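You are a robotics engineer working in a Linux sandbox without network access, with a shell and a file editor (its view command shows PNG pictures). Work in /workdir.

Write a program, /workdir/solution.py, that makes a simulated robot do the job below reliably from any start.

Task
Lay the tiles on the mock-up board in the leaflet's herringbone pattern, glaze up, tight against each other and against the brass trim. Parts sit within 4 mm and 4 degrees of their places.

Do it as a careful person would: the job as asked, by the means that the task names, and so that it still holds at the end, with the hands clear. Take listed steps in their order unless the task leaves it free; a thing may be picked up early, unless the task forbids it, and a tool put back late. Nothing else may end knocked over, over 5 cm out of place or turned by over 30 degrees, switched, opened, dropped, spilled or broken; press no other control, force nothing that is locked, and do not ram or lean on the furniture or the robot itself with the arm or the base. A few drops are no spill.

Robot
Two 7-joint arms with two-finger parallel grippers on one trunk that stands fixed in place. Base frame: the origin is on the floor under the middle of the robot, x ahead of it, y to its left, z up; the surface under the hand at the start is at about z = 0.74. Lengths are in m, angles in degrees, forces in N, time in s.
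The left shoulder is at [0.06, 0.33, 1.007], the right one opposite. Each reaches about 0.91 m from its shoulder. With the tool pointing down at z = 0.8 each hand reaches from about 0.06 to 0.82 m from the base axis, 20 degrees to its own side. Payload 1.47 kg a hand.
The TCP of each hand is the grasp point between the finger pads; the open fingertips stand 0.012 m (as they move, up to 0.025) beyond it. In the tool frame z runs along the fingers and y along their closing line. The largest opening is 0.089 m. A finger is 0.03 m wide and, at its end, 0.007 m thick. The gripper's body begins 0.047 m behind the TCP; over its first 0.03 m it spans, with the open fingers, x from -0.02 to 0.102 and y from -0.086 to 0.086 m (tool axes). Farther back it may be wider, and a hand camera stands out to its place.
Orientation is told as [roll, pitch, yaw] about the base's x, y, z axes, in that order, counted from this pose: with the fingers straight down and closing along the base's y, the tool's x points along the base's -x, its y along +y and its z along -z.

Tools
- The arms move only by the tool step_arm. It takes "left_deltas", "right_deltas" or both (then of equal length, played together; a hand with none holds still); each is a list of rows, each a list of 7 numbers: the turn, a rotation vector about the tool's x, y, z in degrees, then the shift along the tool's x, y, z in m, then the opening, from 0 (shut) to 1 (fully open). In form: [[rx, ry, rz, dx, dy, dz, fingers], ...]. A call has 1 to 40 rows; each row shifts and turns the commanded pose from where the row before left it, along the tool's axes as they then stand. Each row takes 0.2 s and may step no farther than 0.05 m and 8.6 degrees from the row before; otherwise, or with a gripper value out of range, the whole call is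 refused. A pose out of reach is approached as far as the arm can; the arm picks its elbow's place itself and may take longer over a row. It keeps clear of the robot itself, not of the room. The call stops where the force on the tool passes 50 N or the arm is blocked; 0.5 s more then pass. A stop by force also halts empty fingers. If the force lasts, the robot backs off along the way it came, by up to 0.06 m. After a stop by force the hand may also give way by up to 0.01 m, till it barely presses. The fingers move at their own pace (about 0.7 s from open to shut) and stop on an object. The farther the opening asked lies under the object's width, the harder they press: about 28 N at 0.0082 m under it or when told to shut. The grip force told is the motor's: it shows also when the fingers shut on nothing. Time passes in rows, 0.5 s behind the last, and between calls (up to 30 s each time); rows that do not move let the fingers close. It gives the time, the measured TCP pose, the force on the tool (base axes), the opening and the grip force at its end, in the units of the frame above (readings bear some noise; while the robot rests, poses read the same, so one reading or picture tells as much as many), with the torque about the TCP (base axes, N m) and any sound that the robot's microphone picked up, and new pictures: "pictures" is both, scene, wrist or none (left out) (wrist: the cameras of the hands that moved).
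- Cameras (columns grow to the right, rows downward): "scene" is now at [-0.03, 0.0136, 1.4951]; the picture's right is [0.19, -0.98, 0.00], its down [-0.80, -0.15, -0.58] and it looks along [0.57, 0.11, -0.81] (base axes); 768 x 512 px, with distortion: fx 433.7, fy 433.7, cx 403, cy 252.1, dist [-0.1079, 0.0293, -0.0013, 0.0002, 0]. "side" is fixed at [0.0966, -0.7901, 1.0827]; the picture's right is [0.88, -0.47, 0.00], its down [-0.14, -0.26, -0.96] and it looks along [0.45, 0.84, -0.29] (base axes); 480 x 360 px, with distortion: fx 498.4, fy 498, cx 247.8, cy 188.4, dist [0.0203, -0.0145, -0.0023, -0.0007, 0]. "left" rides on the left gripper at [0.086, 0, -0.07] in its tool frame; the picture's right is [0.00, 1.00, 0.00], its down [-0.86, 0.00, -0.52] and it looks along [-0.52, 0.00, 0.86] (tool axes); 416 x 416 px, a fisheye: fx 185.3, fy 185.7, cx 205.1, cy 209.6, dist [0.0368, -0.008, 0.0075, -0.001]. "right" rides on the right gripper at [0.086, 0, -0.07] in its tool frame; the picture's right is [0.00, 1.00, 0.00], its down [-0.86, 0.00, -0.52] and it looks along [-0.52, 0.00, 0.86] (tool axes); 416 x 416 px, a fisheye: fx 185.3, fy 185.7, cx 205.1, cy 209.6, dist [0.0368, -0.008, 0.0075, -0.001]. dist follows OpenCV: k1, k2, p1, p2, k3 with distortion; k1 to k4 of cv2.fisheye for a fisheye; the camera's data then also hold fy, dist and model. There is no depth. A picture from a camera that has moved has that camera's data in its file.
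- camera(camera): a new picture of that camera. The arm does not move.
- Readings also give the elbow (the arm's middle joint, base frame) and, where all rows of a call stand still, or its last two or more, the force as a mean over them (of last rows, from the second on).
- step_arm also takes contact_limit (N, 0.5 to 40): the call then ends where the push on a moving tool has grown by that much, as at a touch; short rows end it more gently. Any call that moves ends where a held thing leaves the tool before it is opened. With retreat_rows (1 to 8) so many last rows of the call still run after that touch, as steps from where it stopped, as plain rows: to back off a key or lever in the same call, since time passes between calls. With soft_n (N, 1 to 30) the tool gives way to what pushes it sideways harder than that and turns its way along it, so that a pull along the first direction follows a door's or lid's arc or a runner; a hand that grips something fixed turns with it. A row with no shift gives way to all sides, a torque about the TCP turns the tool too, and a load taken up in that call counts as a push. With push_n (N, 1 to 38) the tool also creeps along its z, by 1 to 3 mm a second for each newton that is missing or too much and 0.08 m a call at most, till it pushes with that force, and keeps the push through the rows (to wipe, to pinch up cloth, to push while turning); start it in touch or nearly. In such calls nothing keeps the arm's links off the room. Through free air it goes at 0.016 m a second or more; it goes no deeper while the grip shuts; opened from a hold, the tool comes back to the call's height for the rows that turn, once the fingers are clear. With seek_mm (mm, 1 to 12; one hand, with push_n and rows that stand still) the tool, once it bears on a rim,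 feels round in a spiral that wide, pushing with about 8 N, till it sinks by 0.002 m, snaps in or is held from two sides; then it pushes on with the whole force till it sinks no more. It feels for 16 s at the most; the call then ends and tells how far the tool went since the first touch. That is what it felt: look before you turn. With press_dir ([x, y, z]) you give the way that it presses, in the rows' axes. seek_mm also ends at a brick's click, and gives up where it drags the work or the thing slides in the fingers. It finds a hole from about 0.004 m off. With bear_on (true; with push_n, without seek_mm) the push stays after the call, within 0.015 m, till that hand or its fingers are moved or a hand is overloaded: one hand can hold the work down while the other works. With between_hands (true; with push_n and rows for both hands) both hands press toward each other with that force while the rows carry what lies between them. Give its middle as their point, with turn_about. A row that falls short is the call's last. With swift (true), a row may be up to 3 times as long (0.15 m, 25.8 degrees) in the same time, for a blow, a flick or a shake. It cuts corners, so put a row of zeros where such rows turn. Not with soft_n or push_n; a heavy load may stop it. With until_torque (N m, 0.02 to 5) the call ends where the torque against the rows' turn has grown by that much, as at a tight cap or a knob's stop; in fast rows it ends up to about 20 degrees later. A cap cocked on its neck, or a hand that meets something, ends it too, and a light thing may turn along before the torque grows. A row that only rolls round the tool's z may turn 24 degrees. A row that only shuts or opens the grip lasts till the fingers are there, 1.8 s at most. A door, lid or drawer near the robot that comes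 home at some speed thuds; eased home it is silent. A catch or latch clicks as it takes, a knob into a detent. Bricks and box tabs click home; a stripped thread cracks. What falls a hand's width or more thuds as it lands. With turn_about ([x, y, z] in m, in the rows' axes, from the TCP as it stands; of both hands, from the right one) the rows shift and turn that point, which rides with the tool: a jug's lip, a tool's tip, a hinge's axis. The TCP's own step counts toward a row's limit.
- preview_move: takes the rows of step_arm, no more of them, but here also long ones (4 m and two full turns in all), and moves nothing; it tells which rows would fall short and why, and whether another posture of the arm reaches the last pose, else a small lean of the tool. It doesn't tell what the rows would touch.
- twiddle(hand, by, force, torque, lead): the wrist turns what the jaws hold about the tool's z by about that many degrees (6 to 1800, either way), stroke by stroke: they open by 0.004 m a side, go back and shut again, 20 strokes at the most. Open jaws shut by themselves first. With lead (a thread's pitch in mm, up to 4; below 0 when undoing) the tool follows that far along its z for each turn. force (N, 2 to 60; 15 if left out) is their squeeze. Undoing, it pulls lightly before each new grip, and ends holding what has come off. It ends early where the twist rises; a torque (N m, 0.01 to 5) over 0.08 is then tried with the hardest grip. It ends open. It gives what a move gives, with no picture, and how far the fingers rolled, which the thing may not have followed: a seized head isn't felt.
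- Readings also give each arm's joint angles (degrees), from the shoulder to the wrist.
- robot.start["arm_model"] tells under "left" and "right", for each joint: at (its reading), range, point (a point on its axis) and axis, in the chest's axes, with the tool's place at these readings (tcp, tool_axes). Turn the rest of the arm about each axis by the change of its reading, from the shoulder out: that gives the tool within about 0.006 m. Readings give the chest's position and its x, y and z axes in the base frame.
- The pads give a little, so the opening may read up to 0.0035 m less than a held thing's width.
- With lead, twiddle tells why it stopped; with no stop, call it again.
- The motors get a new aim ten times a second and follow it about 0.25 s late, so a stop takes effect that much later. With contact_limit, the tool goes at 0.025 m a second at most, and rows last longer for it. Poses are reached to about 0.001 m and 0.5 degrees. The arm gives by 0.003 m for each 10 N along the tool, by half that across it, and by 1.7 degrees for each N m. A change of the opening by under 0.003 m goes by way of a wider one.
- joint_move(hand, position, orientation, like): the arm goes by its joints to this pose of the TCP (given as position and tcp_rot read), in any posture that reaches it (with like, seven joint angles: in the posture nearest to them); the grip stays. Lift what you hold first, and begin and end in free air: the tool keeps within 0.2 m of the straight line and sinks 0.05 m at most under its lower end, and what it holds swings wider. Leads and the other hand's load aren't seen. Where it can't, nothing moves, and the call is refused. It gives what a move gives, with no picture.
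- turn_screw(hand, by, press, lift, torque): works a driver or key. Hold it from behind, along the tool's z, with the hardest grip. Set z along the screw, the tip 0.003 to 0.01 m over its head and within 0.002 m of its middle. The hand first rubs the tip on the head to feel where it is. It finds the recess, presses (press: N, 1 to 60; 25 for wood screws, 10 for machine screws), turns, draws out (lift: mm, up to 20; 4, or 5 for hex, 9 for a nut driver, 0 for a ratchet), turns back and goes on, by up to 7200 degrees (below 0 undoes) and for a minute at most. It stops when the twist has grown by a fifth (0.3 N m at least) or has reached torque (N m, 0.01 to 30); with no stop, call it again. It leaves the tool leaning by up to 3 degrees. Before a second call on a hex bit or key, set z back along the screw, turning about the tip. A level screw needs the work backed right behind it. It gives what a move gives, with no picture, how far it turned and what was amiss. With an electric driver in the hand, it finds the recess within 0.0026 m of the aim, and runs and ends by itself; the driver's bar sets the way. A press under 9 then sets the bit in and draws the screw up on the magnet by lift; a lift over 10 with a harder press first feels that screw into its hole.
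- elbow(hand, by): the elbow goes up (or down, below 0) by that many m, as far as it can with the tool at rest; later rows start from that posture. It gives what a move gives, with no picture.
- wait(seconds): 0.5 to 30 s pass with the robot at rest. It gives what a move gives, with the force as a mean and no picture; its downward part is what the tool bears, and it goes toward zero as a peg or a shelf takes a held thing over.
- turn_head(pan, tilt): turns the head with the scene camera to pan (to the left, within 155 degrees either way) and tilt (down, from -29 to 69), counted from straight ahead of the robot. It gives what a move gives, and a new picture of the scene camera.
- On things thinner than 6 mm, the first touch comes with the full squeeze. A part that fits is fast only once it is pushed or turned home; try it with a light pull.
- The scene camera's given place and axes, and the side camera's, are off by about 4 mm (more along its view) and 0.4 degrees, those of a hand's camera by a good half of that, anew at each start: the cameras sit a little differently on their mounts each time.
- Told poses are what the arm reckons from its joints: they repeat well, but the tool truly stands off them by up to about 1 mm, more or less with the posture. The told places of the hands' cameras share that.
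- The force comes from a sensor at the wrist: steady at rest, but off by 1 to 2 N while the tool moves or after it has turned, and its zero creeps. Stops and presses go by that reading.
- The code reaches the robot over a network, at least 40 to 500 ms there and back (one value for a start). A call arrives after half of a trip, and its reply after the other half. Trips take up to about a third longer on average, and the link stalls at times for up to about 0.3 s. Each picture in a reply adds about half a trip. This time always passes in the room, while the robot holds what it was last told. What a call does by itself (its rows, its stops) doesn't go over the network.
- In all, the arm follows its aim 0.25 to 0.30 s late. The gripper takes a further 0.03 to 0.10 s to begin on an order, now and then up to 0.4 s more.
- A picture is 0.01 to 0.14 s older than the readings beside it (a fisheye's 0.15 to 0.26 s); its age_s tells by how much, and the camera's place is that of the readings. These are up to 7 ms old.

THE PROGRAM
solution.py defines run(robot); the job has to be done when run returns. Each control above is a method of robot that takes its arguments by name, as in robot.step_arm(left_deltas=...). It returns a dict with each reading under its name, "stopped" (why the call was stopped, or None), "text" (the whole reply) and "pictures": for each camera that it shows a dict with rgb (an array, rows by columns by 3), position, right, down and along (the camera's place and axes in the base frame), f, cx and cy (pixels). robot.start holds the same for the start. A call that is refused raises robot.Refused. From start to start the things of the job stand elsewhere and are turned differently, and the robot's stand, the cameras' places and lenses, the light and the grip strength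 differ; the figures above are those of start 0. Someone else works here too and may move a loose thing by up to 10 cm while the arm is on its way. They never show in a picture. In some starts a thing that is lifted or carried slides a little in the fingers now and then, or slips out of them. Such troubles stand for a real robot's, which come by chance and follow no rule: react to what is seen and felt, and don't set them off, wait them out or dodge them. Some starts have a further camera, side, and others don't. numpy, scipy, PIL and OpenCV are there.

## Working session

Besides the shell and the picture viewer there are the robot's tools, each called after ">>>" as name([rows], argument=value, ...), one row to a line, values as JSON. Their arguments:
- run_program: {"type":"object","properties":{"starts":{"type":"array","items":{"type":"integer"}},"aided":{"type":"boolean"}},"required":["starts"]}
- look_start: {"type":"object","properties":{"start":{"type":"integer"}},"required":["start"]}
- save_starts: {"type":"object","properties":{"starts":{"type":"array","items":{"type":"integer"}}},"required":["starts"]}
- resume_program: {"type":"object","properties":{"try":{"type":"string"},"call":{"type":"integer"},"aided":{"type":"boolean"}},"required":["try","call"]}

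Start 0 reads:
time_s: 0.0
left_position: [0.4701, 0.2532, 1.0011]
left_tcp_rot: [-0.1, 0.0, 0.1]
left_contact_force: [0.0, 0.0, 0.0]
left_wrist_torque: [0.0, 0.0, 0.0]
left_gripper_width: 0.0888
left_finger_force: 0.0
left_joint angles: [87.1, -31.3, -64.0, 121.6, -28.8, 75.3, -145.1]
left_elbow: [0.1001, 0.4648, 1.2691]
right_position: [0.4734, -0.2512, 1.0115]
right_tcp_rot: [0.0, -0.1, 0.0]
right_contact_force: [0.0, 0.0, 0.0]
right_wrist_torque: [0.0, 0.0, 0.0]
right_gripper_width: 0.0888
right_finger_force: 0.1
right_joint angles: [92.9, -36.7, -65.7, 119.2, -33.6, 79.8, -141.1]
right_elbow: [0.1161, -0.485, 1.2549]
chest position: [-0.0, -0.0002, 1.0069]
chest axes: [[1.0, 0.0004, 0.0], [-0.0004, 1.0, 0.0], [0.0, 0.0, 1.0]]
head pan, tilt: [10.7, 54.6]
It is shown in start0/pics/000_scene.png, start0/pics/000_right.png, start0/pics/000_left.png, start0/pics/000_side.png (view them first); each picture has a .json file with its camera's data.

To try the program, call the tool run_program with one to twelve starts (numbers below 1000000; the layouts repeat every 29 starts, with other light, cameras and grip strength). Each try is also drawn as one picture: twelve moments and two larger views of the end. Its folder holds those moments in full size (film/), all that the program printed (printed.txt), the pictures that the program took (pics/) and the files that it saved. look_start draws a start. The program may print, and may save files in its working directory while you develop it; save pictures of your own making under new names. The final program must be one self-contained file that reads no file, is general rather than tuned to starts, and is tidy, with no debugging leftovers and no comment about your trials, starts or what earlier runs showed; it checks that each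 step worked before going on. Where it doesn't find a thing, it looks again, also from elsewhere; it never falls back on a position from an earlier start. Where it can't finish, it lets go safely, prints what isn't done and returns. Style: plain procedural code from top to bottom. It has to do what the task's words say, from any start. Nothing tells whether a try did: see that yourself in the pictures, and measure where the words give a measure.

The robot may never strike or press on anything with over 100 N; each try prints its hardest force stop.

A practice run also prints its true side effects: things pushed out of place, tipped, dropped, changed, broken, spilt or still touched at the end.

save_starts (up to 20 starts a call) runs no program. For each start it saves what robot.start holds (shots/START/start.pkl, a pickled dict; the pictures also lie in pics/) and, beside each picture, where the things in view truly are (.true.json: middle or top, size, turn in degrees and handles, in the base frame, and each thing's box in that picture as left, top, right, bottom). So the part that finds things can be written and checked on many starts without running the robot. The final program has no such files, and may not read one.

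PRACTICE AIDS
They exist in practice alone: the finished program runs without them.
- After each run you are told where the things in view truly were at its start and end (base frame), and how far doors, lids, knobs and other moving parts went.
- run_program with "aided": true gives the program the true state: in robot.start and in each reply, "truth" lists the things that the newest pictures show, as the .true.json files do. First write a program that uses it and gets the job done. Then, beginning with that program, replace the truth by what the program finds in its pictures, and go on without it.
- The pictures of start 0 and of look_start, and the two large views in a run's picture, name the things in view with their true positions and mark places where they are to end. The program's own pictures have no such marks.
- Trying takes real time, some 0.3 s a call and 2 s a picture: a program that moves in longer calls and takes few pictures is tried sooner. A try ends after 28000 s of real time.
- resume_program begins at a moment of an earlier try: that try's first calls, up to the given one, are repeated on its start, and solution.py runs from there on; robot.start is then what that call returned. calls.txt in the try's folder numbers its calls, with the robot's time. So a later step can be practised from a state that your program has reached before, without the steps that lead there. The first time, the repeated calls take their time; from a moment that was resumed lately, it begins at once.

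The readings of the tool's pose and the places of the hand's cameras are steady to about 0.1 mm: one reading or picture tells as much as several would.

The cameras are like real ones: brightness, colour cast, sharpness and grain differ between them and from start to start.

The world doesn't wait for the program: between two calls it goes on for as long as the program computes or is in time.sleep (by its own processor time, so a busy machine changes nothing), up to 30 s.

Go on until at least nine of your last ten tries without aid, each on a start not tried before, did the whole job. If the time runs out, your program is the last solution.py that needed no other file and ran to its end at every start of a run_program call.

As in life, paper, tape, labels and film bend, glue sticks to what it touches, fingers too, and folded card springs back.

```bash
cd /workdir; ls -laR . | head -50; for f in start0/pics/*.json; do echo $f; cat $f; echo; done; nproc; free -g; python3 -c "import cv2, scipy, numpy; print(cv2.__version__, scipy.__version__, numpy.__version__)"
```

```text
.:
total 16
drwxr-xr-x  4 agent agent 4096 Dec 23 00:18 .
drwxr-xr-x 22 root  root  4096 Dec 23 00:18 ..
drwxr-xr-x  2 agent agent 4096 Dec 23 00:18 pics
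drwxr-xr-x  3 agent agent 4096 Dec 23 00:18 start0

./pics:
total 8
drwxr-xr-x 2 agent agent 4096 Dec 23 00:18 .
drwxr-xr-x 4 agent agent 4096 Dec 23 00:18 ..

./start0:
total 12
drwxr-xr-x 3 agent agent 4096 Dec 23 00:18 .
drwxr-xr-x 4 agent agent 4096 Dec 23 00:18 ..
drwxr-xr-x 2 agent agent 4096 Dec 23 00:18 pics

./start0/pics:
total 1300
drwxr-xr-x 2 agent agent   4096 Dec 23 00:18 .
drwxr-xr-x 3 agent agent   4096 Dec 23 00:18 ..
-rw-r--r-- 1 agent agent    265 Jan  1  1970 000_left.json
-rw-r--r-- 1 agent agent 264844 Jan  1  1970 000_left.png
-rw-r--r-- 1 agent agent    272 Jan  1  1970 000_right.json
-rw-r--r-- 1 agent agent 242015 Jan  1  1970 000_right.png
-rw-r--r-- 1 agent agent    274 Jan  1  1970 000_scene.json
-rw-r--r-- 1 agent agent 532943 Jan  1  1970 000_scene.png
-rw-r--r-- 1 agent agent    275 Jan  1  1970 000_side.json
-rw-r--r-- 1 agent agent 256637 Jan  1  1970 000_side.png
start0/pics/000_left.json
{"position": [0.3841, 0.2531, 1.0711], "right": [-0.0022, 1.0, -0.0001], "down": [0.856, 0.002, 0.517], "along": [0.517, 0.001, -0.856], "f": 185.3, "cx": 205.1, "cy": 209.6, "fy": 185.7, "dist": [0.0368, -0.008, 0.0075, -0.001], "model": "fisheye", "age_s": 0.219}
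start0/pics/000_right.json
{"position": [0.3873, -0.2518, 1.0811], "right": [-0.0003, 1.0, 0.0015], "down": [0.8549, -0.0005, 0.5189], "along": [0.5189, 0.0015, -0.8549], "f": 185.3, "cx": 205.1, "cy": 209.6, "fy": 185.7, "dist": [0.0368, -0.008, 0.0075, -0.001], "model": "fisheye", "age_s": 0.229}
start0/pics/000_scene.json
{"position": [-0.03, 0.0136, 1.4951], "right": [0.1858, -0.9826, 0.0], "down": [-0.8005, -0.1514, -0.58], "along": [0.5699, 0.1078, -0.8146], "f": 433.7, "cx": 403.0, "cy": 252.1, "fy": 433.7, "dist": [-0.1079, 0.0293, -0.0013, 0.0002, 0], "model": "radial", "age_s": 0.024}
start0/pics/000_side.json
{"position": [0.0966, -0.7901, 1.0827], "right": [0.88, -0.475, 0.0], "down": [-0.1392, -0.2579, -0.9561], "along": [0.4541, 0.8414, -0.293], "f": 498.4, "cx": 247.8, "cy": 188.4, "fy": 498.0, "dist": [0.0203, -0.0145, -0.0023, -0.0007, 0], "model": "radial", "age_s": 0.047}
2
               total        used        free      shared  buff/cache   available
Mem:               3           0           3           0           0           3
Swap:              0           0           0
4.12.0 1.16.1 2.3.5
```

View /workdir/start0/pics/000_scene.png

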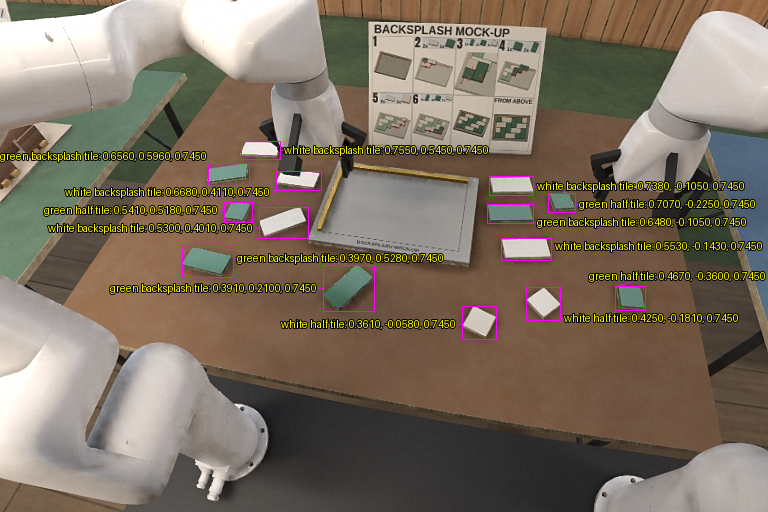

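View /workdir/start0/pics/000_right.png

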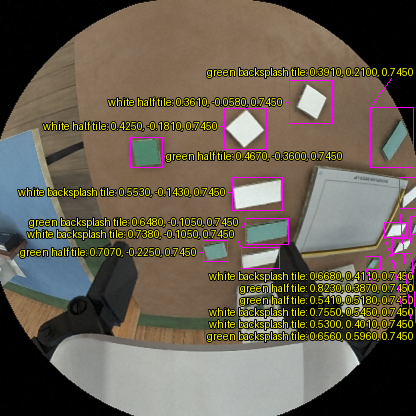

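View /workdir/start0/pics/000_left.png

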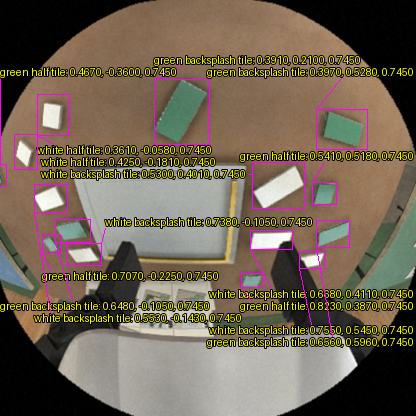

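View /workdir/start0/pics/000_side.png

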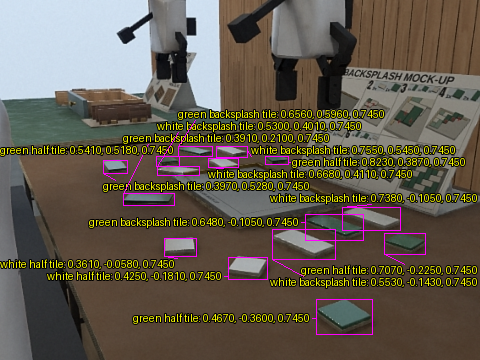

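>>> save_starts(starts=[0,1,2,3,4,5,6,7,8,9,10,11,12,13,14,15,16,17,18,19])

```text
shots/0: start.pkl, pics/000_scene.true.json, pics/000_right.true.json, pics/000_left.true.json, pics/000_side.true.json
shots/1: start.pkl, pics/000_scene.true.json, pics/000_right.true.json, pics/000_left.true.json, pics/000_side.true.json
shots/2: start.pkl, pics/000_scene.true.json, pics/000_right.true.json, pics/000_left.true.json, pics/000_side.true.json
shots/3: start.pkl, pics/000_scene.true.json, pics/000_right.true.json, pics/000_left.true.json, pics/000_side.true.json
shots/4: start.pkl, pics/000_scene.true.json, pics/000_right.true.json, pics/000_left.true.json, pics/000_side.true.json
shots/5: start.pkl, pics/000_scene.true.json, pics/000_right.true.json, pics/000_left.true.json, pics/000_side.true.json
shots/6: start.pkl, pics/000_scene.true.json, pics/000_right.true.json, pics/000_left.true.json, pics/000_side.true.json
shots/7: start.pkl, pics/000_scene.true.json, pics/000_right.true.json, pics/000_left.true.json, pics/000_side.true.json
shots/8: start.pkl, pics/000_scene.true.json, pics/000_right.true.json, pics/000_left.true.json, pics/000_side.true.json
shots/9: start.pkl, pics/000_scene.true.json, pics/000_right.true.json, pics/000_left.true.json, pics/000_side.true.json
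shots/10: start.pkl, pics/000_scene.true.json, pics/000_right.true.json, pics/000_left.true.json, pics/000_side.true.json
shots/11: start.pkl, pics/000_scene.true.json, pics/000_right.true.json, pics/000_left.true.json, pics/000_side.true.json
shots/12: start.pkl, pics/000_scene.true.json, pics/000_right.true.json, pics/000_left.true.json, pics/000_side.true.json
shots/13: start.pkl, pics/000_scene.true.json, pics/000_right.true.json, pics/000_left.true.json, pics/000_side.true.json
shots/14: start.pkl, pics/000_scene.true.json, pics/000_right.true.json, pics/000_left.true.json, pics/000_side.true.json
shots/15: start.pkl, pics/000_scene.true.json, pics/000_right.true.json, pics/000_left.true.json, pics/000_side.true.json
shots/16: start.pkl, pics/000_scene.true.json, pics/000_right.true.json, pics/000_left.true.json, pics/000_side.true.json
shots/17: start.pkl, pics/000_scene.true.json, pics/000_right.true.json, pics/000_left.true.json, pics/000_side.true.json
shots/18: start.pkl, pics/000_scene.true.json, pics/000_right.true.json, pics/000_left.true.json, pics/000_side.true.json
shots/19: start.pkl, pics/000_scene.true.json, pics/000_right.true.json, pics/000_left.true.json, pics/000_side.true.json
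```

>>> look_start(start=1)

```text
time_s: 0.0
left_position: [0.4825, 0.1109, 1.0123]
left_tcp_rot: [-0.1, 0.0, 0.1]
left_contact_force: [0.0, 0.0, 0.0]
left_wrist_torque: [0.0, 0.0, 0.0]
left_gripper_width: 0.0888
left_finger_force: 0.1
left_joint angles: [20.0, -0.3, 7.4, 109.7, 0.1, 70.5, -152.6]
left_elbow: [0.105, 0.3058, 1.3001]
right_position: [0.4819, -0.4224, 1.0296]
right_tcp_rot: [0.0, 0.0, 0.0]
right_contact_force: [0.0, 0.0, 0.0]
right_wrist_torque: [0.0, 0.0, 0.0]
right_gripper_width: 0.0888
right_finger_force: 0.1
right_joint angles: [-75.8, -17.6, 56.1, 116.0, 15.1, 74.6, 154.9]
right_elbow: [0.0872, -0.2601, 1.295]
chest position: [0.0001, -0.0001, 1.007]
chest axes: [[1.0, 0.0004, 0.0], [-0.0004, 1.0, 0.0], [0.0, 0.0, 1.0]]
head pan, tilt: [0.5, 55.8]
pictures: runs/002_start1/pics/000_scene.png, runs/002_start1/pics/000_right.png, runs/002_start1/pics/000_left.png, runs/002_start1/pics/000_side.png
```

```bash
cd /workdir; cat shots/0/pics/000_scene.true.json; echo; python3 -c "
import pickle
d=pickle.load(open('shots/0/start.pkl','rb'))
for k,v in d.items():
    if k=='pictures':
        for c,p in v.items(): print(c,{a:(b if a!='rgb' else b.shape) for a,b in p.items()})
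    else: print(k,repr(v))
"; ls shots/0/pics
```

```text
{"time_s": 0.0, "things": [{"name": "green half tile", "centre": [0.707, -0.225, 0.745], "size": [0.05, 0.05, 0.01], "yaw": 16.0, "tilt": 0, "foot_top_z": [0.74, 0.75], "box": [548, 193, 575, 212]}, {"name": "white backsplash tile", "centre": [0.668, 0.411, 0.745], "size": [0.1, 0.05, 0.01], "yaw": -90.0, "tilt": 0, "foot_top_z": [0.74, 0.75], "box": [276, 171, 321, 190]}, {"name": "white backsplash tile", "centre": [0.738, -0.105, 0.745], "size": [0.1, 0.05, 0.01], "yaw": -78.0, "tilt": 0, "foot_top_z": [0.74, 0.75], "box": [489, 176, 533, 195]}, {"name": "white half tile", "centre": [0.361, -0.058, 0.745], "size": [0.05, 0.05, 0.01], "yaw": -110.0, "tilt": 0, "foot_top_z": [0.74, 0.75], "box": [462, 306, 496, 339]}, {"name": "green half tile", "centre": [0.823, 0.387, 0.745], "size": [0.05, 0.05, 0.01], "yaw": -97.0, "tilt": 0, "foot_top_z": [0.74, 0.75]}, {"name": "green backsplash tile", "centre": [0.397, 0.528, 0.745], "size": [0.1, 0.05, 0.01], "yaw": -94.0, "tilt": 0, "foot_top_z": [0.74, 0.75], "box": [182, 247, 233, 277]}, {"name": "green backsplash tile", "centre": [0.648, -0.105, 0.745], "size": [0.1, 0.05, 0.01], "yaw": 101.0, "tilt": 0, "foot_top_z": [0.74, 0.75], "box": [487, 204, 533, 223]}, {"name": "green backsplash tile", "centre": [0.391, 0.21, 0.745], "size": [0.1, 0.05, 0.01], "yaw": 149.0, "tilt": 0, "foot_top_z": [0.74, 0.75], "box": [323, 265, 374, 311]}, {"name": "green half tile", "centre": [0.541, 0.518, 0.745], "size": [0.05, 0.05, 0.01], "yaw": -89.0, "tilt": 0, "foot_top_z": [0.74, 0.75], "box": [224, 202, 252, 222]}, {"name": "white half tile", "centre": [0.425, -0.181, 0.745], "size": [0.05, 0.05, 0.01], "yaw": -45.0, "tilt": 0, "foot_top_z": [0.74, 0.75], "box": [526, 287, 560, 320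]}, {"name": "white backsplash tile", "centre": [0.553, -0.143, 0.745], "size": [0.1, 0.05, 0.01], "yaw": -78.0, "tilt": 0, "foot_top_z": [0.74, 0.75], "box": [501, 238, 551, 260]}, {"name": "white backsplash tile", "centre": [0.755, 0.545, 0.745], "size": [0.1, 0.05, 0.01], "yaw": -84.0, "tilt": 0, "foot_top_z": [0.74, 0.75], "box": [241, 141, 280, 159]}, {"name": "white backsplash tile", "centre": [0.53, 0.401, 0.745], "size": [0.1, 0.05, 0.01], "yaw": -54.0, "tilt": 0, "foot_top_z": [0.74, 0.75], "box": [259, 207, 308, 238]}, {"name": "green half tile", "centre": [0.467, -0.36, 0.745], "size": [0.05, 0.05, 0.01], "yaw": -87.0, "tilt": 0, "foot_top_z": [0.74, 0.75], "box": [615, 286, 645, 310]}, {"name": "green backsplash tile", "centre": [0.656, 0.596, 0.745], "size": [0.1, 0.05, 0.01], "yaw": -69.0, "tilt": 0, "foot_top_z": [0.74, 0.75], "box": [208, 163, 249, 185]}]}
stopped None
text 'time_s: 0.0\nleft_position: [0.4701, 0.2532, 1.0011]\nleft_tcp_rot: [-0.1, 0.0, 0.1]\nleft_contact_force: [0.0, 0.0, 0.0]\nleft_wrist_torque: [0.0, 0.0, 0.0]\nleft_gripper_width: 0.0888\nleft_finger_force: 0.0\nleft_joint angles: [87.1, -31.3, -64.0, 121.6, -28.8, 75.3, -145.1]\nleft_elbow: [0.1001, 0.4648, 1.2691]\nright_position: [0.4734, -0.2512, 1.0115]\nright_tcp_rot: [0.0, -0.1, 0.0]\nright_contact_force: [0.0, 0.0, 0.0]\nright_wrist_torque: [0.0, 0.0, 0.0]\nright_gripper_width: 0.0888\nright_finger_force: 0.1\nright_joint angles: [92.9, -36.7, -65.7, 119.2, -33.6, 79.8, -141.1]\nright_elbow: [0.1161, -0.485, 1.2549]\nchest position: [-0.0, -0.0002, 1.0069]\nchest axes: [[1.0, 0.0004, 0.0], [-0.0004, 1.0, 0.0], [0.0, 0.0, 1.0]]\nhead pan, tilt: [10.7, 54.6]'
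time_s 0.0
left_position [0.4701, 0.2532, 1.0011]
left_tcp_rot [-0.1, 0.0, 0.1]
left_contact_force [0.0, 0.0, 0.0]
left_wrist_torque [0.0, 0.0, 0.0]
left_gripper_width 0.0888
left_finger_force 0.0
left_joint angles [87.1, -31.3, -64.0, 121.6, -28.8, 75.3, -145.1]
left_elbow [0.1001, 0.4648, 1.2691]
right_position [0.4734, -0.2512, 1.0115]
right_tcp_rot [0.0, -0.1, 0.0]
right_contact_force [0.0, 0.0, 0.0]
right_wrist_torque [0.0, 0.0, 0.0]
right_gripper_width 0.0888
right_finger_force 0.1
right_joint angles [92.9, -36.7, -65.7, 119.2, -33.6, 79.8, -141.1]
right_elbow [0.1161, -0.485, 1.2549]
chest position [-0.0, -0.0002, 1.0069]
chest axes [[1.0, 0.0004, 0.0], [-0.0004, 1.0, 0.0], [0.0, 0.0, 1.0]]
head pan, tilt [10.7, 54.6]
scene {'position': array([-0.03  ,  0.0136,  1.4951]), 'right': array([ 0.1858, -0.9826,  0.    ]), 'down': array([-0.8005, -0.1514, -0.58  ]), 'along': array([ 0.5699,  0.1078, -0.8146]), 'f': 433.7, 'cx': 403.0, 'cy': 252.1, 'fy': 433.7, 'dist': array([-0.1079,  0.0293, -0.0013,  0.0002,  0.    ]), 'model': 'radial', 'age_s': 0.024, 'rgb': (512, 768, 3)}
right {'position': array([ 0.3873, -0.2518,  1.0811]), 'right': array([-3.0e-04,  1.0e+00,  1.5e-03]), 'down': array([ 8.549e-01, -5.000e-04,  5.189e-01]), 'along': array([ 0.5189,  0.0015, -0.8549]), 'f': 185.3, 'cx': 205.1, 'cy': 209.6, 'fy': 185.7, 'dist': array([ 0.0368, -0.008 ,  0.0075, -0.001 ]), 'model': 'fisheye', 'age_s': 0.229, 'rgb': (416, 416, 3)}
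left {'position': array([0.3841, 0.2531, 1.0711]), 'right': array([-2.2e-03,  1.0e+00, -1.0e-04]), 'down': array([0.856, 0.002, 0.517]), 'along': array([ 0.517,  0.001, -0.856]), 'f': 185.3, 'cx': 205.1, 'cy': 209.6, 'fy': 185.7, 'dist': array([ 0.0368, -0.008 ,  0.0075, -0.001 ]), 'model': 'fisheye', 'age_s': 0.219, 'rgb': (416, 416, 3)}
side {'position': array([ 0.0966, -0.7901,  1.0827]), 'right': array([ 0.88 , -0.475,  0.   ]), 'down': array([-0.1392, -0.2579, -0.9561]), 'along': array([ 0.4541,  0.8414, -0.293 ]), 'f': 498.4, 'cx': 247.8, 'cy': 188.4, 'fy': 498.0, 'dist': array([ 0.0203, -0.0145, -0.0023, -0.0007,  0.    ]), 'model': 'radial', 'age_s': 0.047, 'rgb': (360, 480, 3)}
arm_model {'left': {'at': [87.1, -31.34, -64.0, 121.65, -28.81, 75.25, -145.13], 'range': [[-175.0, 175.0], [-116.0, 118.0], [-175.0, 175.0], [-3.0, 181.0], [-175.0, 175.0], [-95.0, 178.0], [-175.0, 175.0]], 'point': [[0.06, 0.33, 0.0], [0.06, 0.33, 0.0], [0.0523, 0.4822, 0.2503], [0.1004, 0.4649, 0.2622], [0.4079, 0.2967, 0.2408], [0.4079, 0.2967, 0.2408], [0.4703, 0.2532, 0.1439]], 'axis': [[0.0, 0.0, -1.0], [0.9987, 0.0505, 0.0], [0.0263, -0.5194, -0.8541], [0.399, 0.7889, -0.4674], [-0.7941, 0.5521, 0.2541], [0.5706, 0.8213, -0.0015], [0.0005, 0.0015, 1.0]], 'slides': [False, False, False, False, False, False, False], 'tcp': [0.4702, 0.253, -0.0059], 'tool_axes': [[-1.0, -0.0015, 0.0005], [-0.0015, 1.0, -0.0015], [-0.0005, -0.0015, -1.0]]}, 'right': {'at': [92.87, -36.65, -65.7, 119.16, -33.57, 79.76, -141.06], 'range': [[-175.0, 175.0], [-116.0, 118.0], [-175.0, 175.0], [-3.0, 181.0], [-175.0, 175.0], [-95.0, 178.0], [-175.0, 175.0]], 'point': [[0.06, -0.33, 0.0], [0.06, -0.33, 0.0], [0.0688, -0.5047, 0.2351], [0.1157, -0.485, 0.248], [0.4138, -0.2994, 0.2511], [0.4138, -0.2994, 0.2511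], [0.473, -0.2515, 0.1542]], 'axis': [[0.0, 0.0, 1.0], [-0.9987, -0.0501, 0.0], [0.0299, -0.5962, 0.8023], [-0.4477, 0.7096, 0.5441], [0.7658, 0.6184, -0.1763], [-0.6283, 0.778, -0.0003], [0.0013, 0.0006, -1.0]], 'slides': [False, False, False, False, False, False, False], 'tcp': [0.4732, -0.2514, 0.0044], 'tool_axes': [[-1.0, 0.0004, -0.0013], [0.0004, 1.0, 0.0006], [0.0013, 0.0006, -1.0]]}}
000_left.json
000_left.png
000_left.true.json
000_right.json
000_right.png
000_right.true.json
000_scene.json
000_scene.png
000_scene.true.json
000_side.json
000_side.png
000_side.true.json
```

View /workdir/runs/002_start1/pics/000_scene.png

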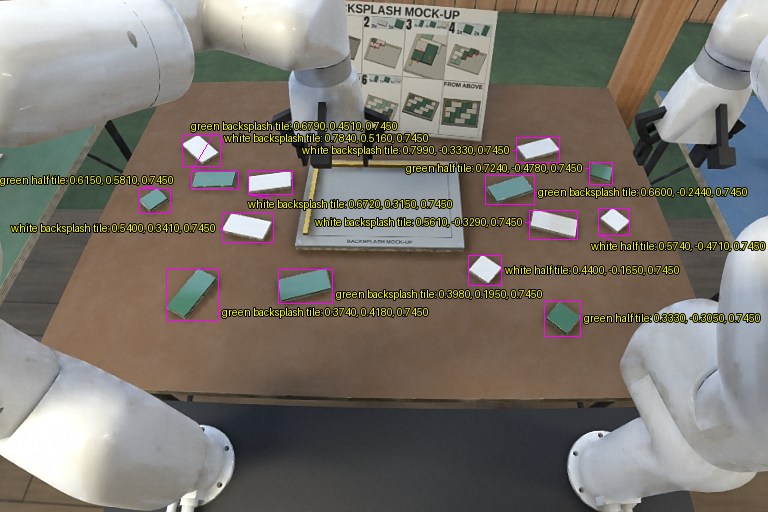

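>>> save_starts(starts=[20,21,22,23,24,25,26,27,28,29,30,31,32,33,34,35,36,37,38,39])

```text
shots/20: start.pkl, pics/000_scene.true.json, pics/000_right.true.json, pics/000_left.true.json, pics/000_side.true.json
shots/21: start.pkl, pics/000_scene.true.json, pics/000_right.true.json, pics/000_left.true.json, pics/000_side.true.json
shots/22: start.pkl, pics/000_scene.true.json, pics/000_right.true.json, pics/000_left.true.json, pics/000_side.true.json
shots/23: start.pkl, pics/000_scene.true.json, pics/000_right.true.json, pics/000_left.true.json, pics/000_side.true.json
shots/24: start.pkl, pics/000_scene.true.json, pics/000_right.true.json, pics/000_left.true.json, pics/000_side.true.json
shots/25: start.pkl, pics/000_scene.true.json, pics/000_right.true.json, pics/000_left.true.json, pics/000_side.true.json
shots/26: start.pkl, pics/000_scene.true.json, pics/000_right.true.json, pics/000_left.true.json, pics/000_side.true.json
shots/27: start.pkl, pics/000_scene.true.json, pics/000_right.true.json, pics/000_left.true.json, pics/000_side.true.json
shots/28: start.pkl, pics/000_scene.true.json, pics/000_right.true.json, pics/000_left.true.json, pics/000_side.true.json
shots/29: start.pkl, pics/000_scene.true.json, pics/000_right.true.json, pics/000_left.true.json, pics/000_side.true.json
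shots/30: start.pkl, pics/000_scene.true.json, pics/000_right.true.json, pics/000_left.true.json, pics/000_side.true.json
shots/31: start.pkl, pics/000_scene.true.json, pics/000_right.true.json, pics/000_left.true.json, pics/000_side.true.json
shots/32: start.pkl, pics/000_scene.true.json, pics/000_right.true.json, pics/000_left.true.json, pics/000_side.true.json
shots/33: start.pkl, pics/000_scene.true.json, pics/000_right.true.json, pics/000_left.true.json, pics/000_side.true.json
shots/34: start.pkl, pics/000_scene.true.json, pics/000_right.true.json, pics/000_left.true.json, pics/000_side.true.json
shots/35: start.pkl, pics/000_scene.true.json, pics/000_right.true.json, pics/000_left.true.json, pics/000_side.true.json
shots/36: start.pkl, pics/000_scene.true.json, pics/000_right.true.json, pics/000_left.true.json, pics/000_side.true.json
shots/37: start.pkl, pics/000_scene.true.json, pics/000_right.true.json, pics/000_left.true.json, pics/000_side.true.json
shots/38: start.pkl, pics/000_scene.true.json, pics/000_right.true.json, pics/000_left.true.json, pics/000_side.true.json
shots/39: start.pkl, pics/000_scene.true.json, pics/000_right.true.json, pics/000_left.true.json, pics/000_side.true.json
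```

```bash
cd /workdir; cat > summ.py <<'E'
import pickle,json,glob,collections,numpy as np,cv2
for s in range(40):
    T={}
    for f in glob.glob(f'shots/{s}/pics/*.true.json'):
        for t in json.load(open(f))['things']:
            T[(t['name'],tuple(t['centre']))]=t
    d=pickle.load(open(f'shots/{s}/start.pkl','rb'))
    c=collections.Counter((t['name'],tuple(t['size']),t['tilt']) for t in T.values())
    P=np.array([t['centre'] for t in T.values()])
    print(s,len(T),sorted((k[0].replace('backsplash ','').replace(' tile',''),k[1],k[2],v) for k,v in c.items()),P.min(0),P.max(0),d['head pan, tilt'],list(d['pictures']))
ims=[cv2.imread(f'shots/{s}/pics/000_scene.png')[:400] for s in range(30)]
for k in range(5):
    cv2.imwrite(f'pics/m{k}.png',np.vstack([np.hstack(ims[k*6+r*2:k*6+r*2+2]) for r in range(3)]))
E
python3 summ.py
```

```text
0 15 [('green', (0.1, 0.05, 0.01), 0, 4), ('green half', (0.05, 0.05, 0.01), 0, 4), ('white', (0.1, 0.05, 0.01), 0, 5), ('white half', (0.05, 0.05, 0.01), 0, 2)] [ 0.361 -0.36   0.745] [0.823 0.596 0.745] [10.7, 54.6] ['scene', 'right', 'left', 'side']
1 15 [('green', (0.1, 0.05, 0.01), 0, 4), ('green half', (0.05, 0.05, 0.01), 0, 4), ('white', (0.1, 0.05, 0.01), 0, 5), ('white half', (0.05, 0.05, 0.01), 0, 2)] [ 0.333 -0.478  0.745] [0.854 0.581 0.745] [0.5, 55.8] ['scene', 'right', 'left', 'side']
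2 15 [('green', (0.1, 0.05, 0.01), 0, 4), ('green half', (0.05, 0.05, 0.01), 0, 4), ('white', (0.1, 0.05, 0.01), 0, 5), ('white half', (0.05, 0.05, 0.01), 0, 2)] [ 0.46  -0.349  0.745] [0.908 0.489 0.745] [7.4, 51.1] ['scene', 'right', 'left', 'side']
3 15 [('green', (0.1, 0.05, 0.01), 0, 4), ('green half', (0.05, 0.05, 0.01), 0, 4), ('white', (0.1, 0.05, 0.01), 0, 5), ('white half', (0.05, 0.05, 0.01), 0, 2)] [ 0.414 -0.356  0.745] [0.843 0.579 0.745] [12.5, 52.7] ['scene', 'right', 'left', 'side']
4 15 [('green', (0.1, 0.05, 0.01), 0, 4), ('green half', (0.05, 0.05, 0.01), 0, 4), ('white', (0.1, 0.05, 0.01), 0, 5), ('white half', (0.05, 0.05, 0.01), 0, 2)] [ 0.395 -0.323  0.745] [0.888 0.584 0.745] [10.1, 53.8] ['scene', 'right', 'left', 'side']
5 15 [('green', (0.1, 0.05, 0.01), 0, 4), ('green half', (0.05, 0.05, 0.01), 0, 4), ('white', (0.1, 0.05, 0.01), 0, 5), ('white half', (0.05, 0.05, 0.01), 0, 2)] [ 0.319 -0.416  0.745] [0.889 0.415 0.745] [-0.1, 54.5] ['scene', 'right', 'left', 'side']
6 15 [('green', (0.1, 0.05, 0.01), 0, 4), ('green half', (0.05, 0.05, 0.01), 0, 4), ('white', (0.1, 0.05, 0.01), 0, 5), ('white half', (0.05, 0.05, 0.01), 0, 2)] [ 0.359 -0.184  0.745] [0.847 0.778 0.745] [23.7, 54.7] ['scene', 'right', 'left', 'side']
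7 15 [('green', (0.1, 0.05, 0.01), 0, 4), ('green half', (0.05, 0.05, 0.01), 0, 4), ('white', (0.1, 0.05, 0.01), 0, 5), ('white half', (0.05, 0.05, 0.01), 0, 2)] [ 0.408 -0.39   0.745] [0.846 0.587 0.745] [2.4, 52.3] ['scene', 'right', 'left', 'side']
8 15 [('green', (0.1, 0.05, 0.01), 0, 4), ('green half', (0.05, 0.05, 0.01), 0, 4), ('white', (0.1, 0.05, 0.01), 0, 5), ('white half', (0.05, 0.05, 0.01), 0, 2)] [ 0.308 -0.382  0.745] [0.823 0.533 0.745] [8.9, 55.5] ['scene', 'right', 'left', 'side']
9 15 [('green', (0.1, 0.05, 0.01), 0, 4), ('green half', (0.05, 0.05, 0.01), 0, 4), ('white', (0.1, 0.05, 0.01), 0, 5), ('white half', (0.05, 0.05, 0.01), 0, 2)] [ 0.324 -0.298  0.745] [0.765 0.515 0.745] [12.2, 56.7] ['scene', 'right', 'left', 'side']
10 15 [('green', (0.1, 0.05, 0.01), 0, 4), ('green half', (0.05, 0.05, 0.01), 0, 4), ('white', (0.1, 0.05, 0.01), 0, 5), ('white half', (0.05, 0.05, 0.01), 0, 2)] [ 0.382 -0.422  0.745] [0.874 0.544 0.745] [5.2, 53.1] ['scene', 'right', 'left', 'side']
11 15 [('green', (0.1, 0.05, 0.01), 0, 4), ('green half', (0.05, 0.05, 0.01), 0, 4), ('white', (0.1, 0.05, 0.01), 0, 5), ('white half', (0.05, 0.05, 0.01), 0, 2)] [ 0.399 -0.413  0.745] [0.777 0.465 0.745] [4.5, 53.0] ['scene', 'right', 'left', 'side']
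12 15 [('green', (0.1, 0.05, 0.01), 0, 4), ('green half', (0.05, 0.05, 0.01), 0, 4), ('white', (0.1, 0.05, 0.01), 0, 5), ('white half', (0.05, 0.05, 0.01), 0, 2)] [ 0.425 -0.32   0.745] [0.903 0.535 0.745] [10.2, 52.8] ['scene', 'right', 'left', 'side']
13 15 [('green', (0.1, 0.05, 0.01), 0, 4), ('green half', (0.05, 0.05, 0.01), 0, 4), ('white', (0.1, 0.05, 0.01), 0, 5), ('white half', (0.05, 0.05, 0.01), 0, 2)] [ 0.326 -0.483  0.745] [0.828 0.498 0.745] [2.4, 54.6] ['scene', 'right', 'left', 'side']
14 15 [('green', (0.1, 0.05, 0.01), 0, 4), ('green half', (0.05, 0.05, 0.01), 0, 4), ('white', (0.1, 0.05, 0.01), 0, 5), ('white half', (0.05, 0.05, 0.01), 0, 2)] [ 0.311 -0.516  0.745] [0.856 0.431 0.745] [-0.2, 55.6] ['scene', 'right', 'left', 'side']
15 15 [('green', (0.1, 0.05, 0.01), 0, 4), ('green half', (0.05, 0.05, 0.01), 0, 4), ('white', (0.1, 0.05, 0.01), 0, 5), ('white half', (0.05, 0.05, 0.01), 0, 2)] [ 0.359 -0.36   0.745] [0.849 0.541 0.745] [7.2, 54.3] ['scene', 'right', 'left', 'side']
16 15 [('green', (0.1, 0.05, 0.01), 0, 4), ('green half', (0.05, 0.05, 0.01), 0, 4), ('white', (0.1, 0.05, 0.01), 0, 5), ('white half', (0.05, 0.05, 0.01), 0, 2)] [ 0.405 -0.484  0.745] [0.86  0.456 0.745] [1.5, 52.9] ['scene', 'right', 'left', 'side']
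17 15 [('green', (0.1, 0.05, 0.01), 0, 4), ('green half', (0.05, 0.05, 0.01), 0, 4), ('white', (0.1, 0.05, 0.01), 0, 5), ('white half', (0.05, 0.05, 0.01), 0, 2)] [ 0.344 -0.487  0.745] [0.874 0.467 0.745] [1.5, 55.5] ['scene', 'right', 'left', 'side']
18 15 [('green', (0.1, 0.05, 0.01), 0, 4), ('green half', (0.05, 0.05, 0.01), 0, 4), ('white', (0.1, 0.05, 0.01), 0, 5), ('white half', (0.05, 0.05, 0.01), 0, 2)] [ 0.323 -0.403  0.745] [0.868 0.626 0.745] [9.3, 57.3] ['scene', 'right', 'left', 'side']
19 15 [('green', (0.1, 0.05, 0.01), 0, 4), ('green half', (0.05, 0.05, 0.01), 0, 4), ('white', (0.1, 0.05, 0.01), 0, 5), ('white half', (0.05, 0.05, 0.01), 0, 2)] [ 0.456 -0.453  0.745] [0.91  0.496 0.745] [0.1, 51.5] ['scene', 'right', 'left', 'side']
20 15 [('green', (0.1, 0.05, 0.01), 0, 4), ('green half', (0.05, 0.05, 0.01), 0, 4), ('white', (0.1, 0.05, 0.01), 0, 5), ('white half', (0.05, 0.05, 0.01), 0, 2)] [ 0.331 -0.408  0.745] [0.828 0.577 0.745] [4.3, 55.7] ['scene', 'right', 'left', 'side']
21 15 [('green', (0.1, 0.05, 0.01), 0, 4), ('green half', (0.05, 0.05, 0.01), 0, 4), ('white', (0.1, 0.05, 0.01), 0, 5), ('white half', (0.05, 0.05, 0.01), 0, 2)] [ 0.339 -0.365  0.745] [0.864 0.575 0.745] [6.0, 55.1] ['scene', 'right', 'left', 'side']
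22 15 [('green', (0.1, 0.05, 0.01), 0, 4), ('green half', (0.05, 0.05, 0.01), 0, 4), ('white', (0.1, 0.05, 0.01), 0, 5), ('white half', (0.05, 0.05, 0.01), 0, 2)] [ 0.322 -0.451  0.745] [0.855 0.481 0.745] [1.0, 55.5] ['scene', 'right', 'left', 'side']
23 15 [('green', (0.1, 0.05, 0.01), 0, 4), ('green half', (0.05, 0.05, 0.01), 0, 4), ('white', (0.1, 0.05, 0.01), 0, 5), ('white half', (0.05, 0.05, 0.01), 0, 2)] [ 0.285 -0.342  0.745] [0.822 0.589 0.745] [12.2, 55.1] ['scene', 'right', 'left', 'side']
24 15 [('green', (0.1, 0.05, 0.01), 0, 4), ('green half', (0.05, 0.05, 0.01), 0, 4), ('white', (0.1, 0.05, 0.01), 0, 5), ('white half', (0.05, 0.05, 0.01), 0, 2)] [ 0.363 -0.416  0.745] [0.832 0.486 0.745] [6.9, 53.9] ['scene', 'right', 'left', 'side']
25 15 [('green', (0.1, 0.05, 0.01), 0, 4), ('green half', (0.05, 0.05, 0.01), 0, 4), ('white', (0.1, 0.05, 0.01), 0, 5), ('white half', (0.05, 0.05, 0.01), 0, 2)] [ 0.295 -0.382  0.745] [0.856 0.541 0.745] [8.4, 57.4] ['scene', 'right', 'left', 'side']
26 15 [('green', (0.1, 0.05, 0.01), 0, 4), ('green half', (0.05, 0.05, 0.01), 0, 4), ('white', (0.1, 0.05, 0.01), 0, 5), ('white half', (0.05, 0.05, 0.01), 0, 2)] [ 0.303 -0.404  0.745] [0.847 0.48  0.745] [9.8, 54.9] ['scene', 'right', 'left', 'side']
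27 15 [('green', (0.1, 0.05, 0.01), 0, 4), ('green half', (0.05, 0.05, 0.01), 0, 4), ('white', (0.1, 0.05, 0.01), 0, 5), ('white half', (0.05, 0.05, 0.01), 0, 2)] [ 0.334 -0.467  0.745] [0.79  0.455 0.745] [-2.2, 56.3] ['scene', 'right', 'left', 'side']
28 15 [('green', (0.1, 0.05, 0.01), 0, 4), ('green half', (0.05, 0.05, 0.01), 0, 4), ('white', (0.1, 0.05, 0.01), 0, 5), ('white half', (0.05, 0.05, 0.01), 0, 2)] [ 0.345 -0.362  0.745] [0.866 0.514 0.745] [6.2, 54.0] ['scene', 'right', 'left', 'side']
29 15 [('green', (0.1, 0.05, 0.01), 0, 4), ('green half', (0.05, 0.05, 0.01), 0, 4), ('white', (0.1, 0.05, 0.01), 0, 5), ('white half', (0.05, 0.05, 0.01), 0, 2)] [ 0.361 -0.36   0.745] [0.823 0.596 0.745] [5.7, 53.7] ['scene', 'right', 'left', 'side']
30 15 [('green', (0.1, 0.05, 0.01), 0, 4), ('green half', (0.05, 0.05, 0.01), 0, 4), ('white', (0.1, 0.05, 0.01), 0, 5), ('white half', (0.05, 0.05, 0.01), 0, 2)] [ 0.333 -0.478  0.745] [0.854 0.581 0.745] [-0.1, 54.1] ['scene', 'right', 'left', 'side']
31 15 [('green', (0.1, 0.05, 0.01), 0, 4), ('green half', (0.05, 0.05, 0.01), 0, 4), ('white', (0.1, 0.05, 0.01), 0, 5), ('white half', (0.05, 0.05, 0.01), 0, 2)] [ 0.46  -0.349  0.745] [0.908 0.489 0.745] [9.2, 51.4] ['scene', 'right', 'left', 'side']
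32 15 [('green', (0.1, 0.05, 0.01), 0, 4), ('green half', (0.05, 0.05, 0.01), 0, 4), ('white', (0.1, 0.05, 0.01), 0, 5), ('white half', (0.05, 0.05, 0.01), 0, 2)] [ 0.414 -0.356  0.745] [0.843 0.579 0.745] [12.5, 52.8] ['scene', 'right', 'left', 'side']
33 15 [('green', (0.1, 0.05, 0.01), 0, 4), ('green half', (0.05, 0.05, 0.01), 0, 4), ('white', (0.1, 0.05, 0.01), 0, 5), ('white half', (0.05, 0.05, 0.01), 0, 2)] [ 0.395 -0.323  0.745] [0.888 0.584 0.745] [11.5, 53.7] ['scene', 'right', 'left', 'side']
34 15 [('green', (0.1, 0.05, 0.01), 0, 4), ('green half', (0.05, 0.05, 0.01), 0, 4), ('white', (0.1, 0.05, 0.01), 0, 5), ('white half', (0.05, 0.05, 0.01), 0, 2)] [ 0.319 -0.416  0.745] [0.889 0.415 0.745] [2.2, 55.1] ['scene', 'right', 'left', 'side']
35 15 [('green', (0.1, 0.05, 0.01), 0, 4), ('green half', (0.05, 0.05, 0.01), 0, 4), ('white', (0.1, 0.05, 0.01), 0, 5), ('white half', (0.05, 0.05, 0.01), 0, 2)] [ 0.359 -0.184  0.745] [0.847 0.778 0.745] [17.9, 53.7] ['scene', 'right', 'left', 'side']
36 15 [('green', (0.1, 0.05, 0.01), 0, 4), ('green half', (0.05, 0.05, 0.01), 0, 4), ('white', (0.1, 0.05, 0.01), 0, 5), ('white half', (0.05, 0.05, 0.01), 0, 2)] [ 0.408 -0.39   0.745] [0.846 0.587 0.745] [5.0, 53.8] ['scene', 'right', 'left', 'side']
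37 15 [('green', (0.1, 0.05, 0.01), 0, 4), ('green half', (0.05, 0.05, 0.01), 0, 4), ('white', (0.1, 0.05, 0.01), 0, 5), ('white half', (0.05, 0.05, 0.01), 0, 2)] [ 0.308 -0.382  0.745] [0.823 0.533 0.745] [8.6, 56.2] ['scene', 'right', 'left', 'side']
38 15 [('green', (0.1, 0.05, 0.01), 0, 4), ('green half', (0.05, 0.05, 0.01), 0, 4), ('white', (0.1, 0.05, 0.01), 0, 5), ('white half', (0.05, 0.05, 0.01), 0, 2)] [ 0.324 -0.298  0.745] [0.765 0.515 0.745] [6.2, 56.1] ['scene', 'right', 'left', 'side']
39 15 [('green', (0.1, 0.05, 0.01), 0, 4), ('green half', (0.05, 0.05, 0.01), 0, 4), ('white', (0.1, 0.05, 0.01), 0, 5), ('white half', (0.05, 0.05, 0.01), 0, 2)] [ 0.381 -0.422  0.745] [0.874 0.544 0.745] [3.5, 52.8] ['scene', 'right', 'left', 'side']
```

View /workdir/pics/m0.png

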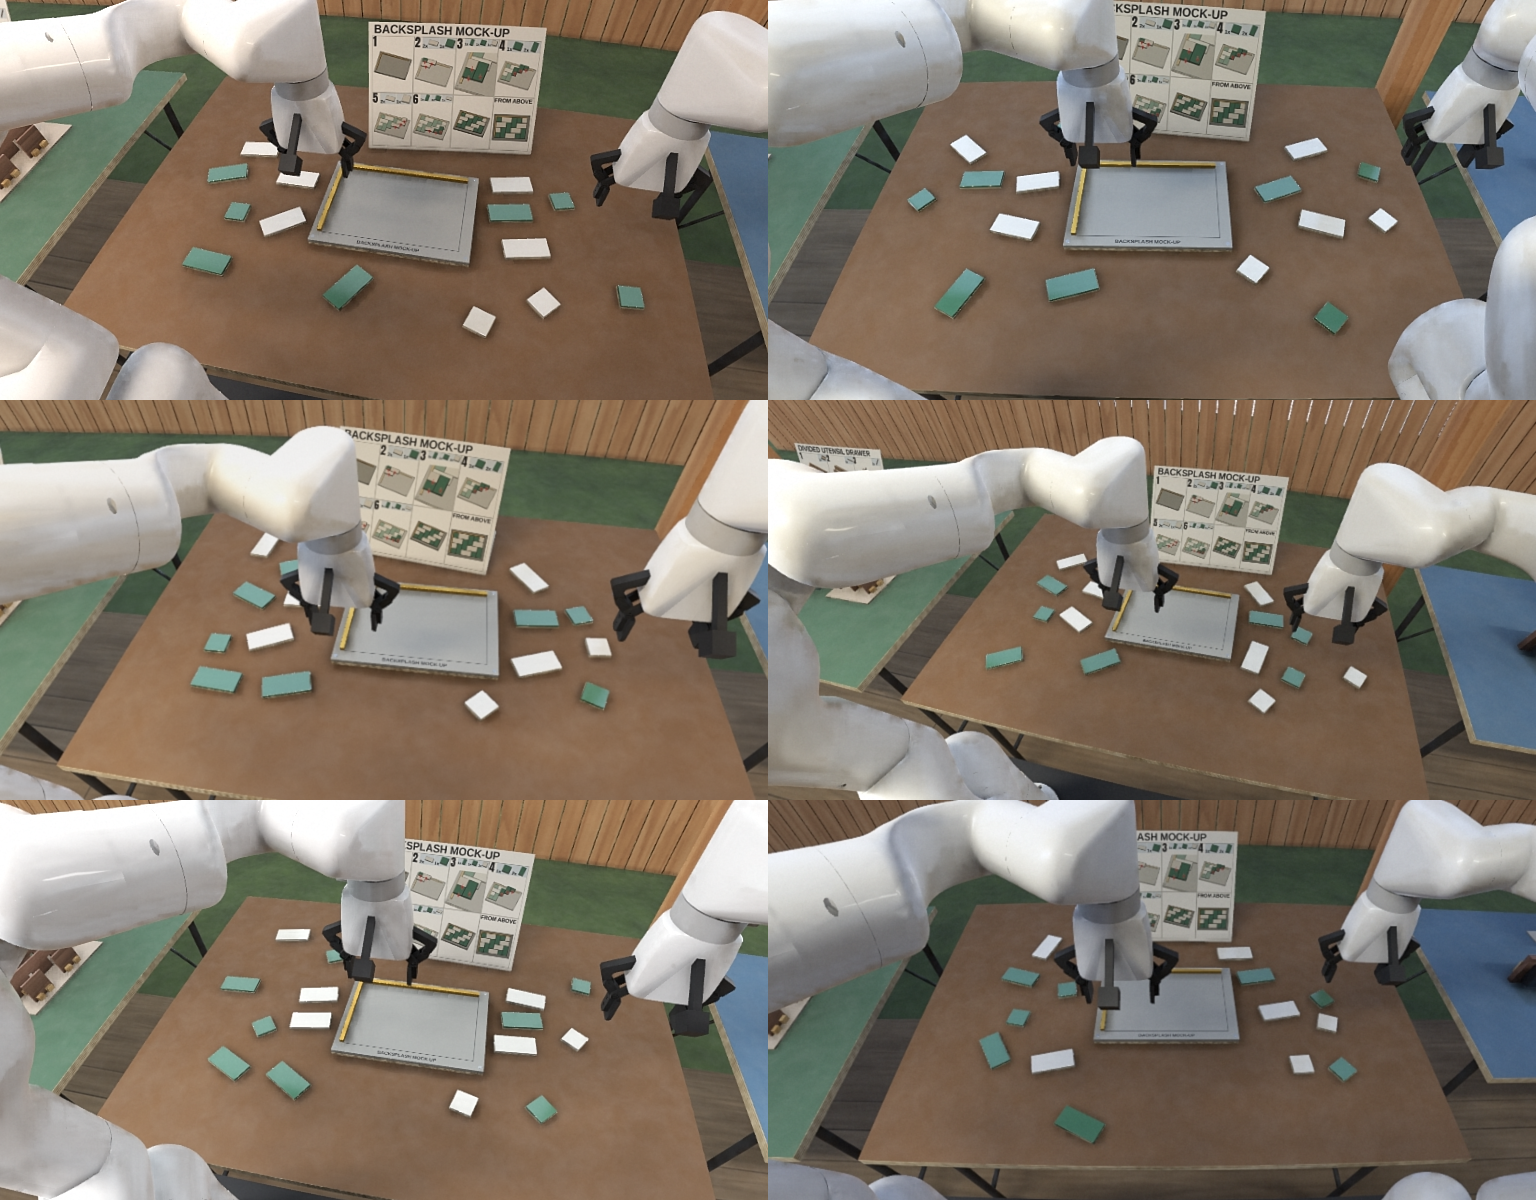

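```bash
cd /workdir; python3 -c "
import cv2,numpy as np
ims=[cv2.resize(cv2.imread(f'shots/{s}/pics/000_scene.png')[:400],None,fx=.5,fy=.5,interpolation=cv2.INTER_AREA) for s in range(5,29)]
cv2.imwrite('pics/m1.png',np.vstack([np.hstack(ims[r*4:r*4+4]) for r in range(6)]))
im=cv2.imread('shots/0/pics/000_scene.png')[10:280,290:560]
cv2.imwrite('pics/z.png',cv2.resize(im,None,fx=4,fy=4,interpolation=cv2.INTER_CUBIC))
"
```

```text
(no output)
```

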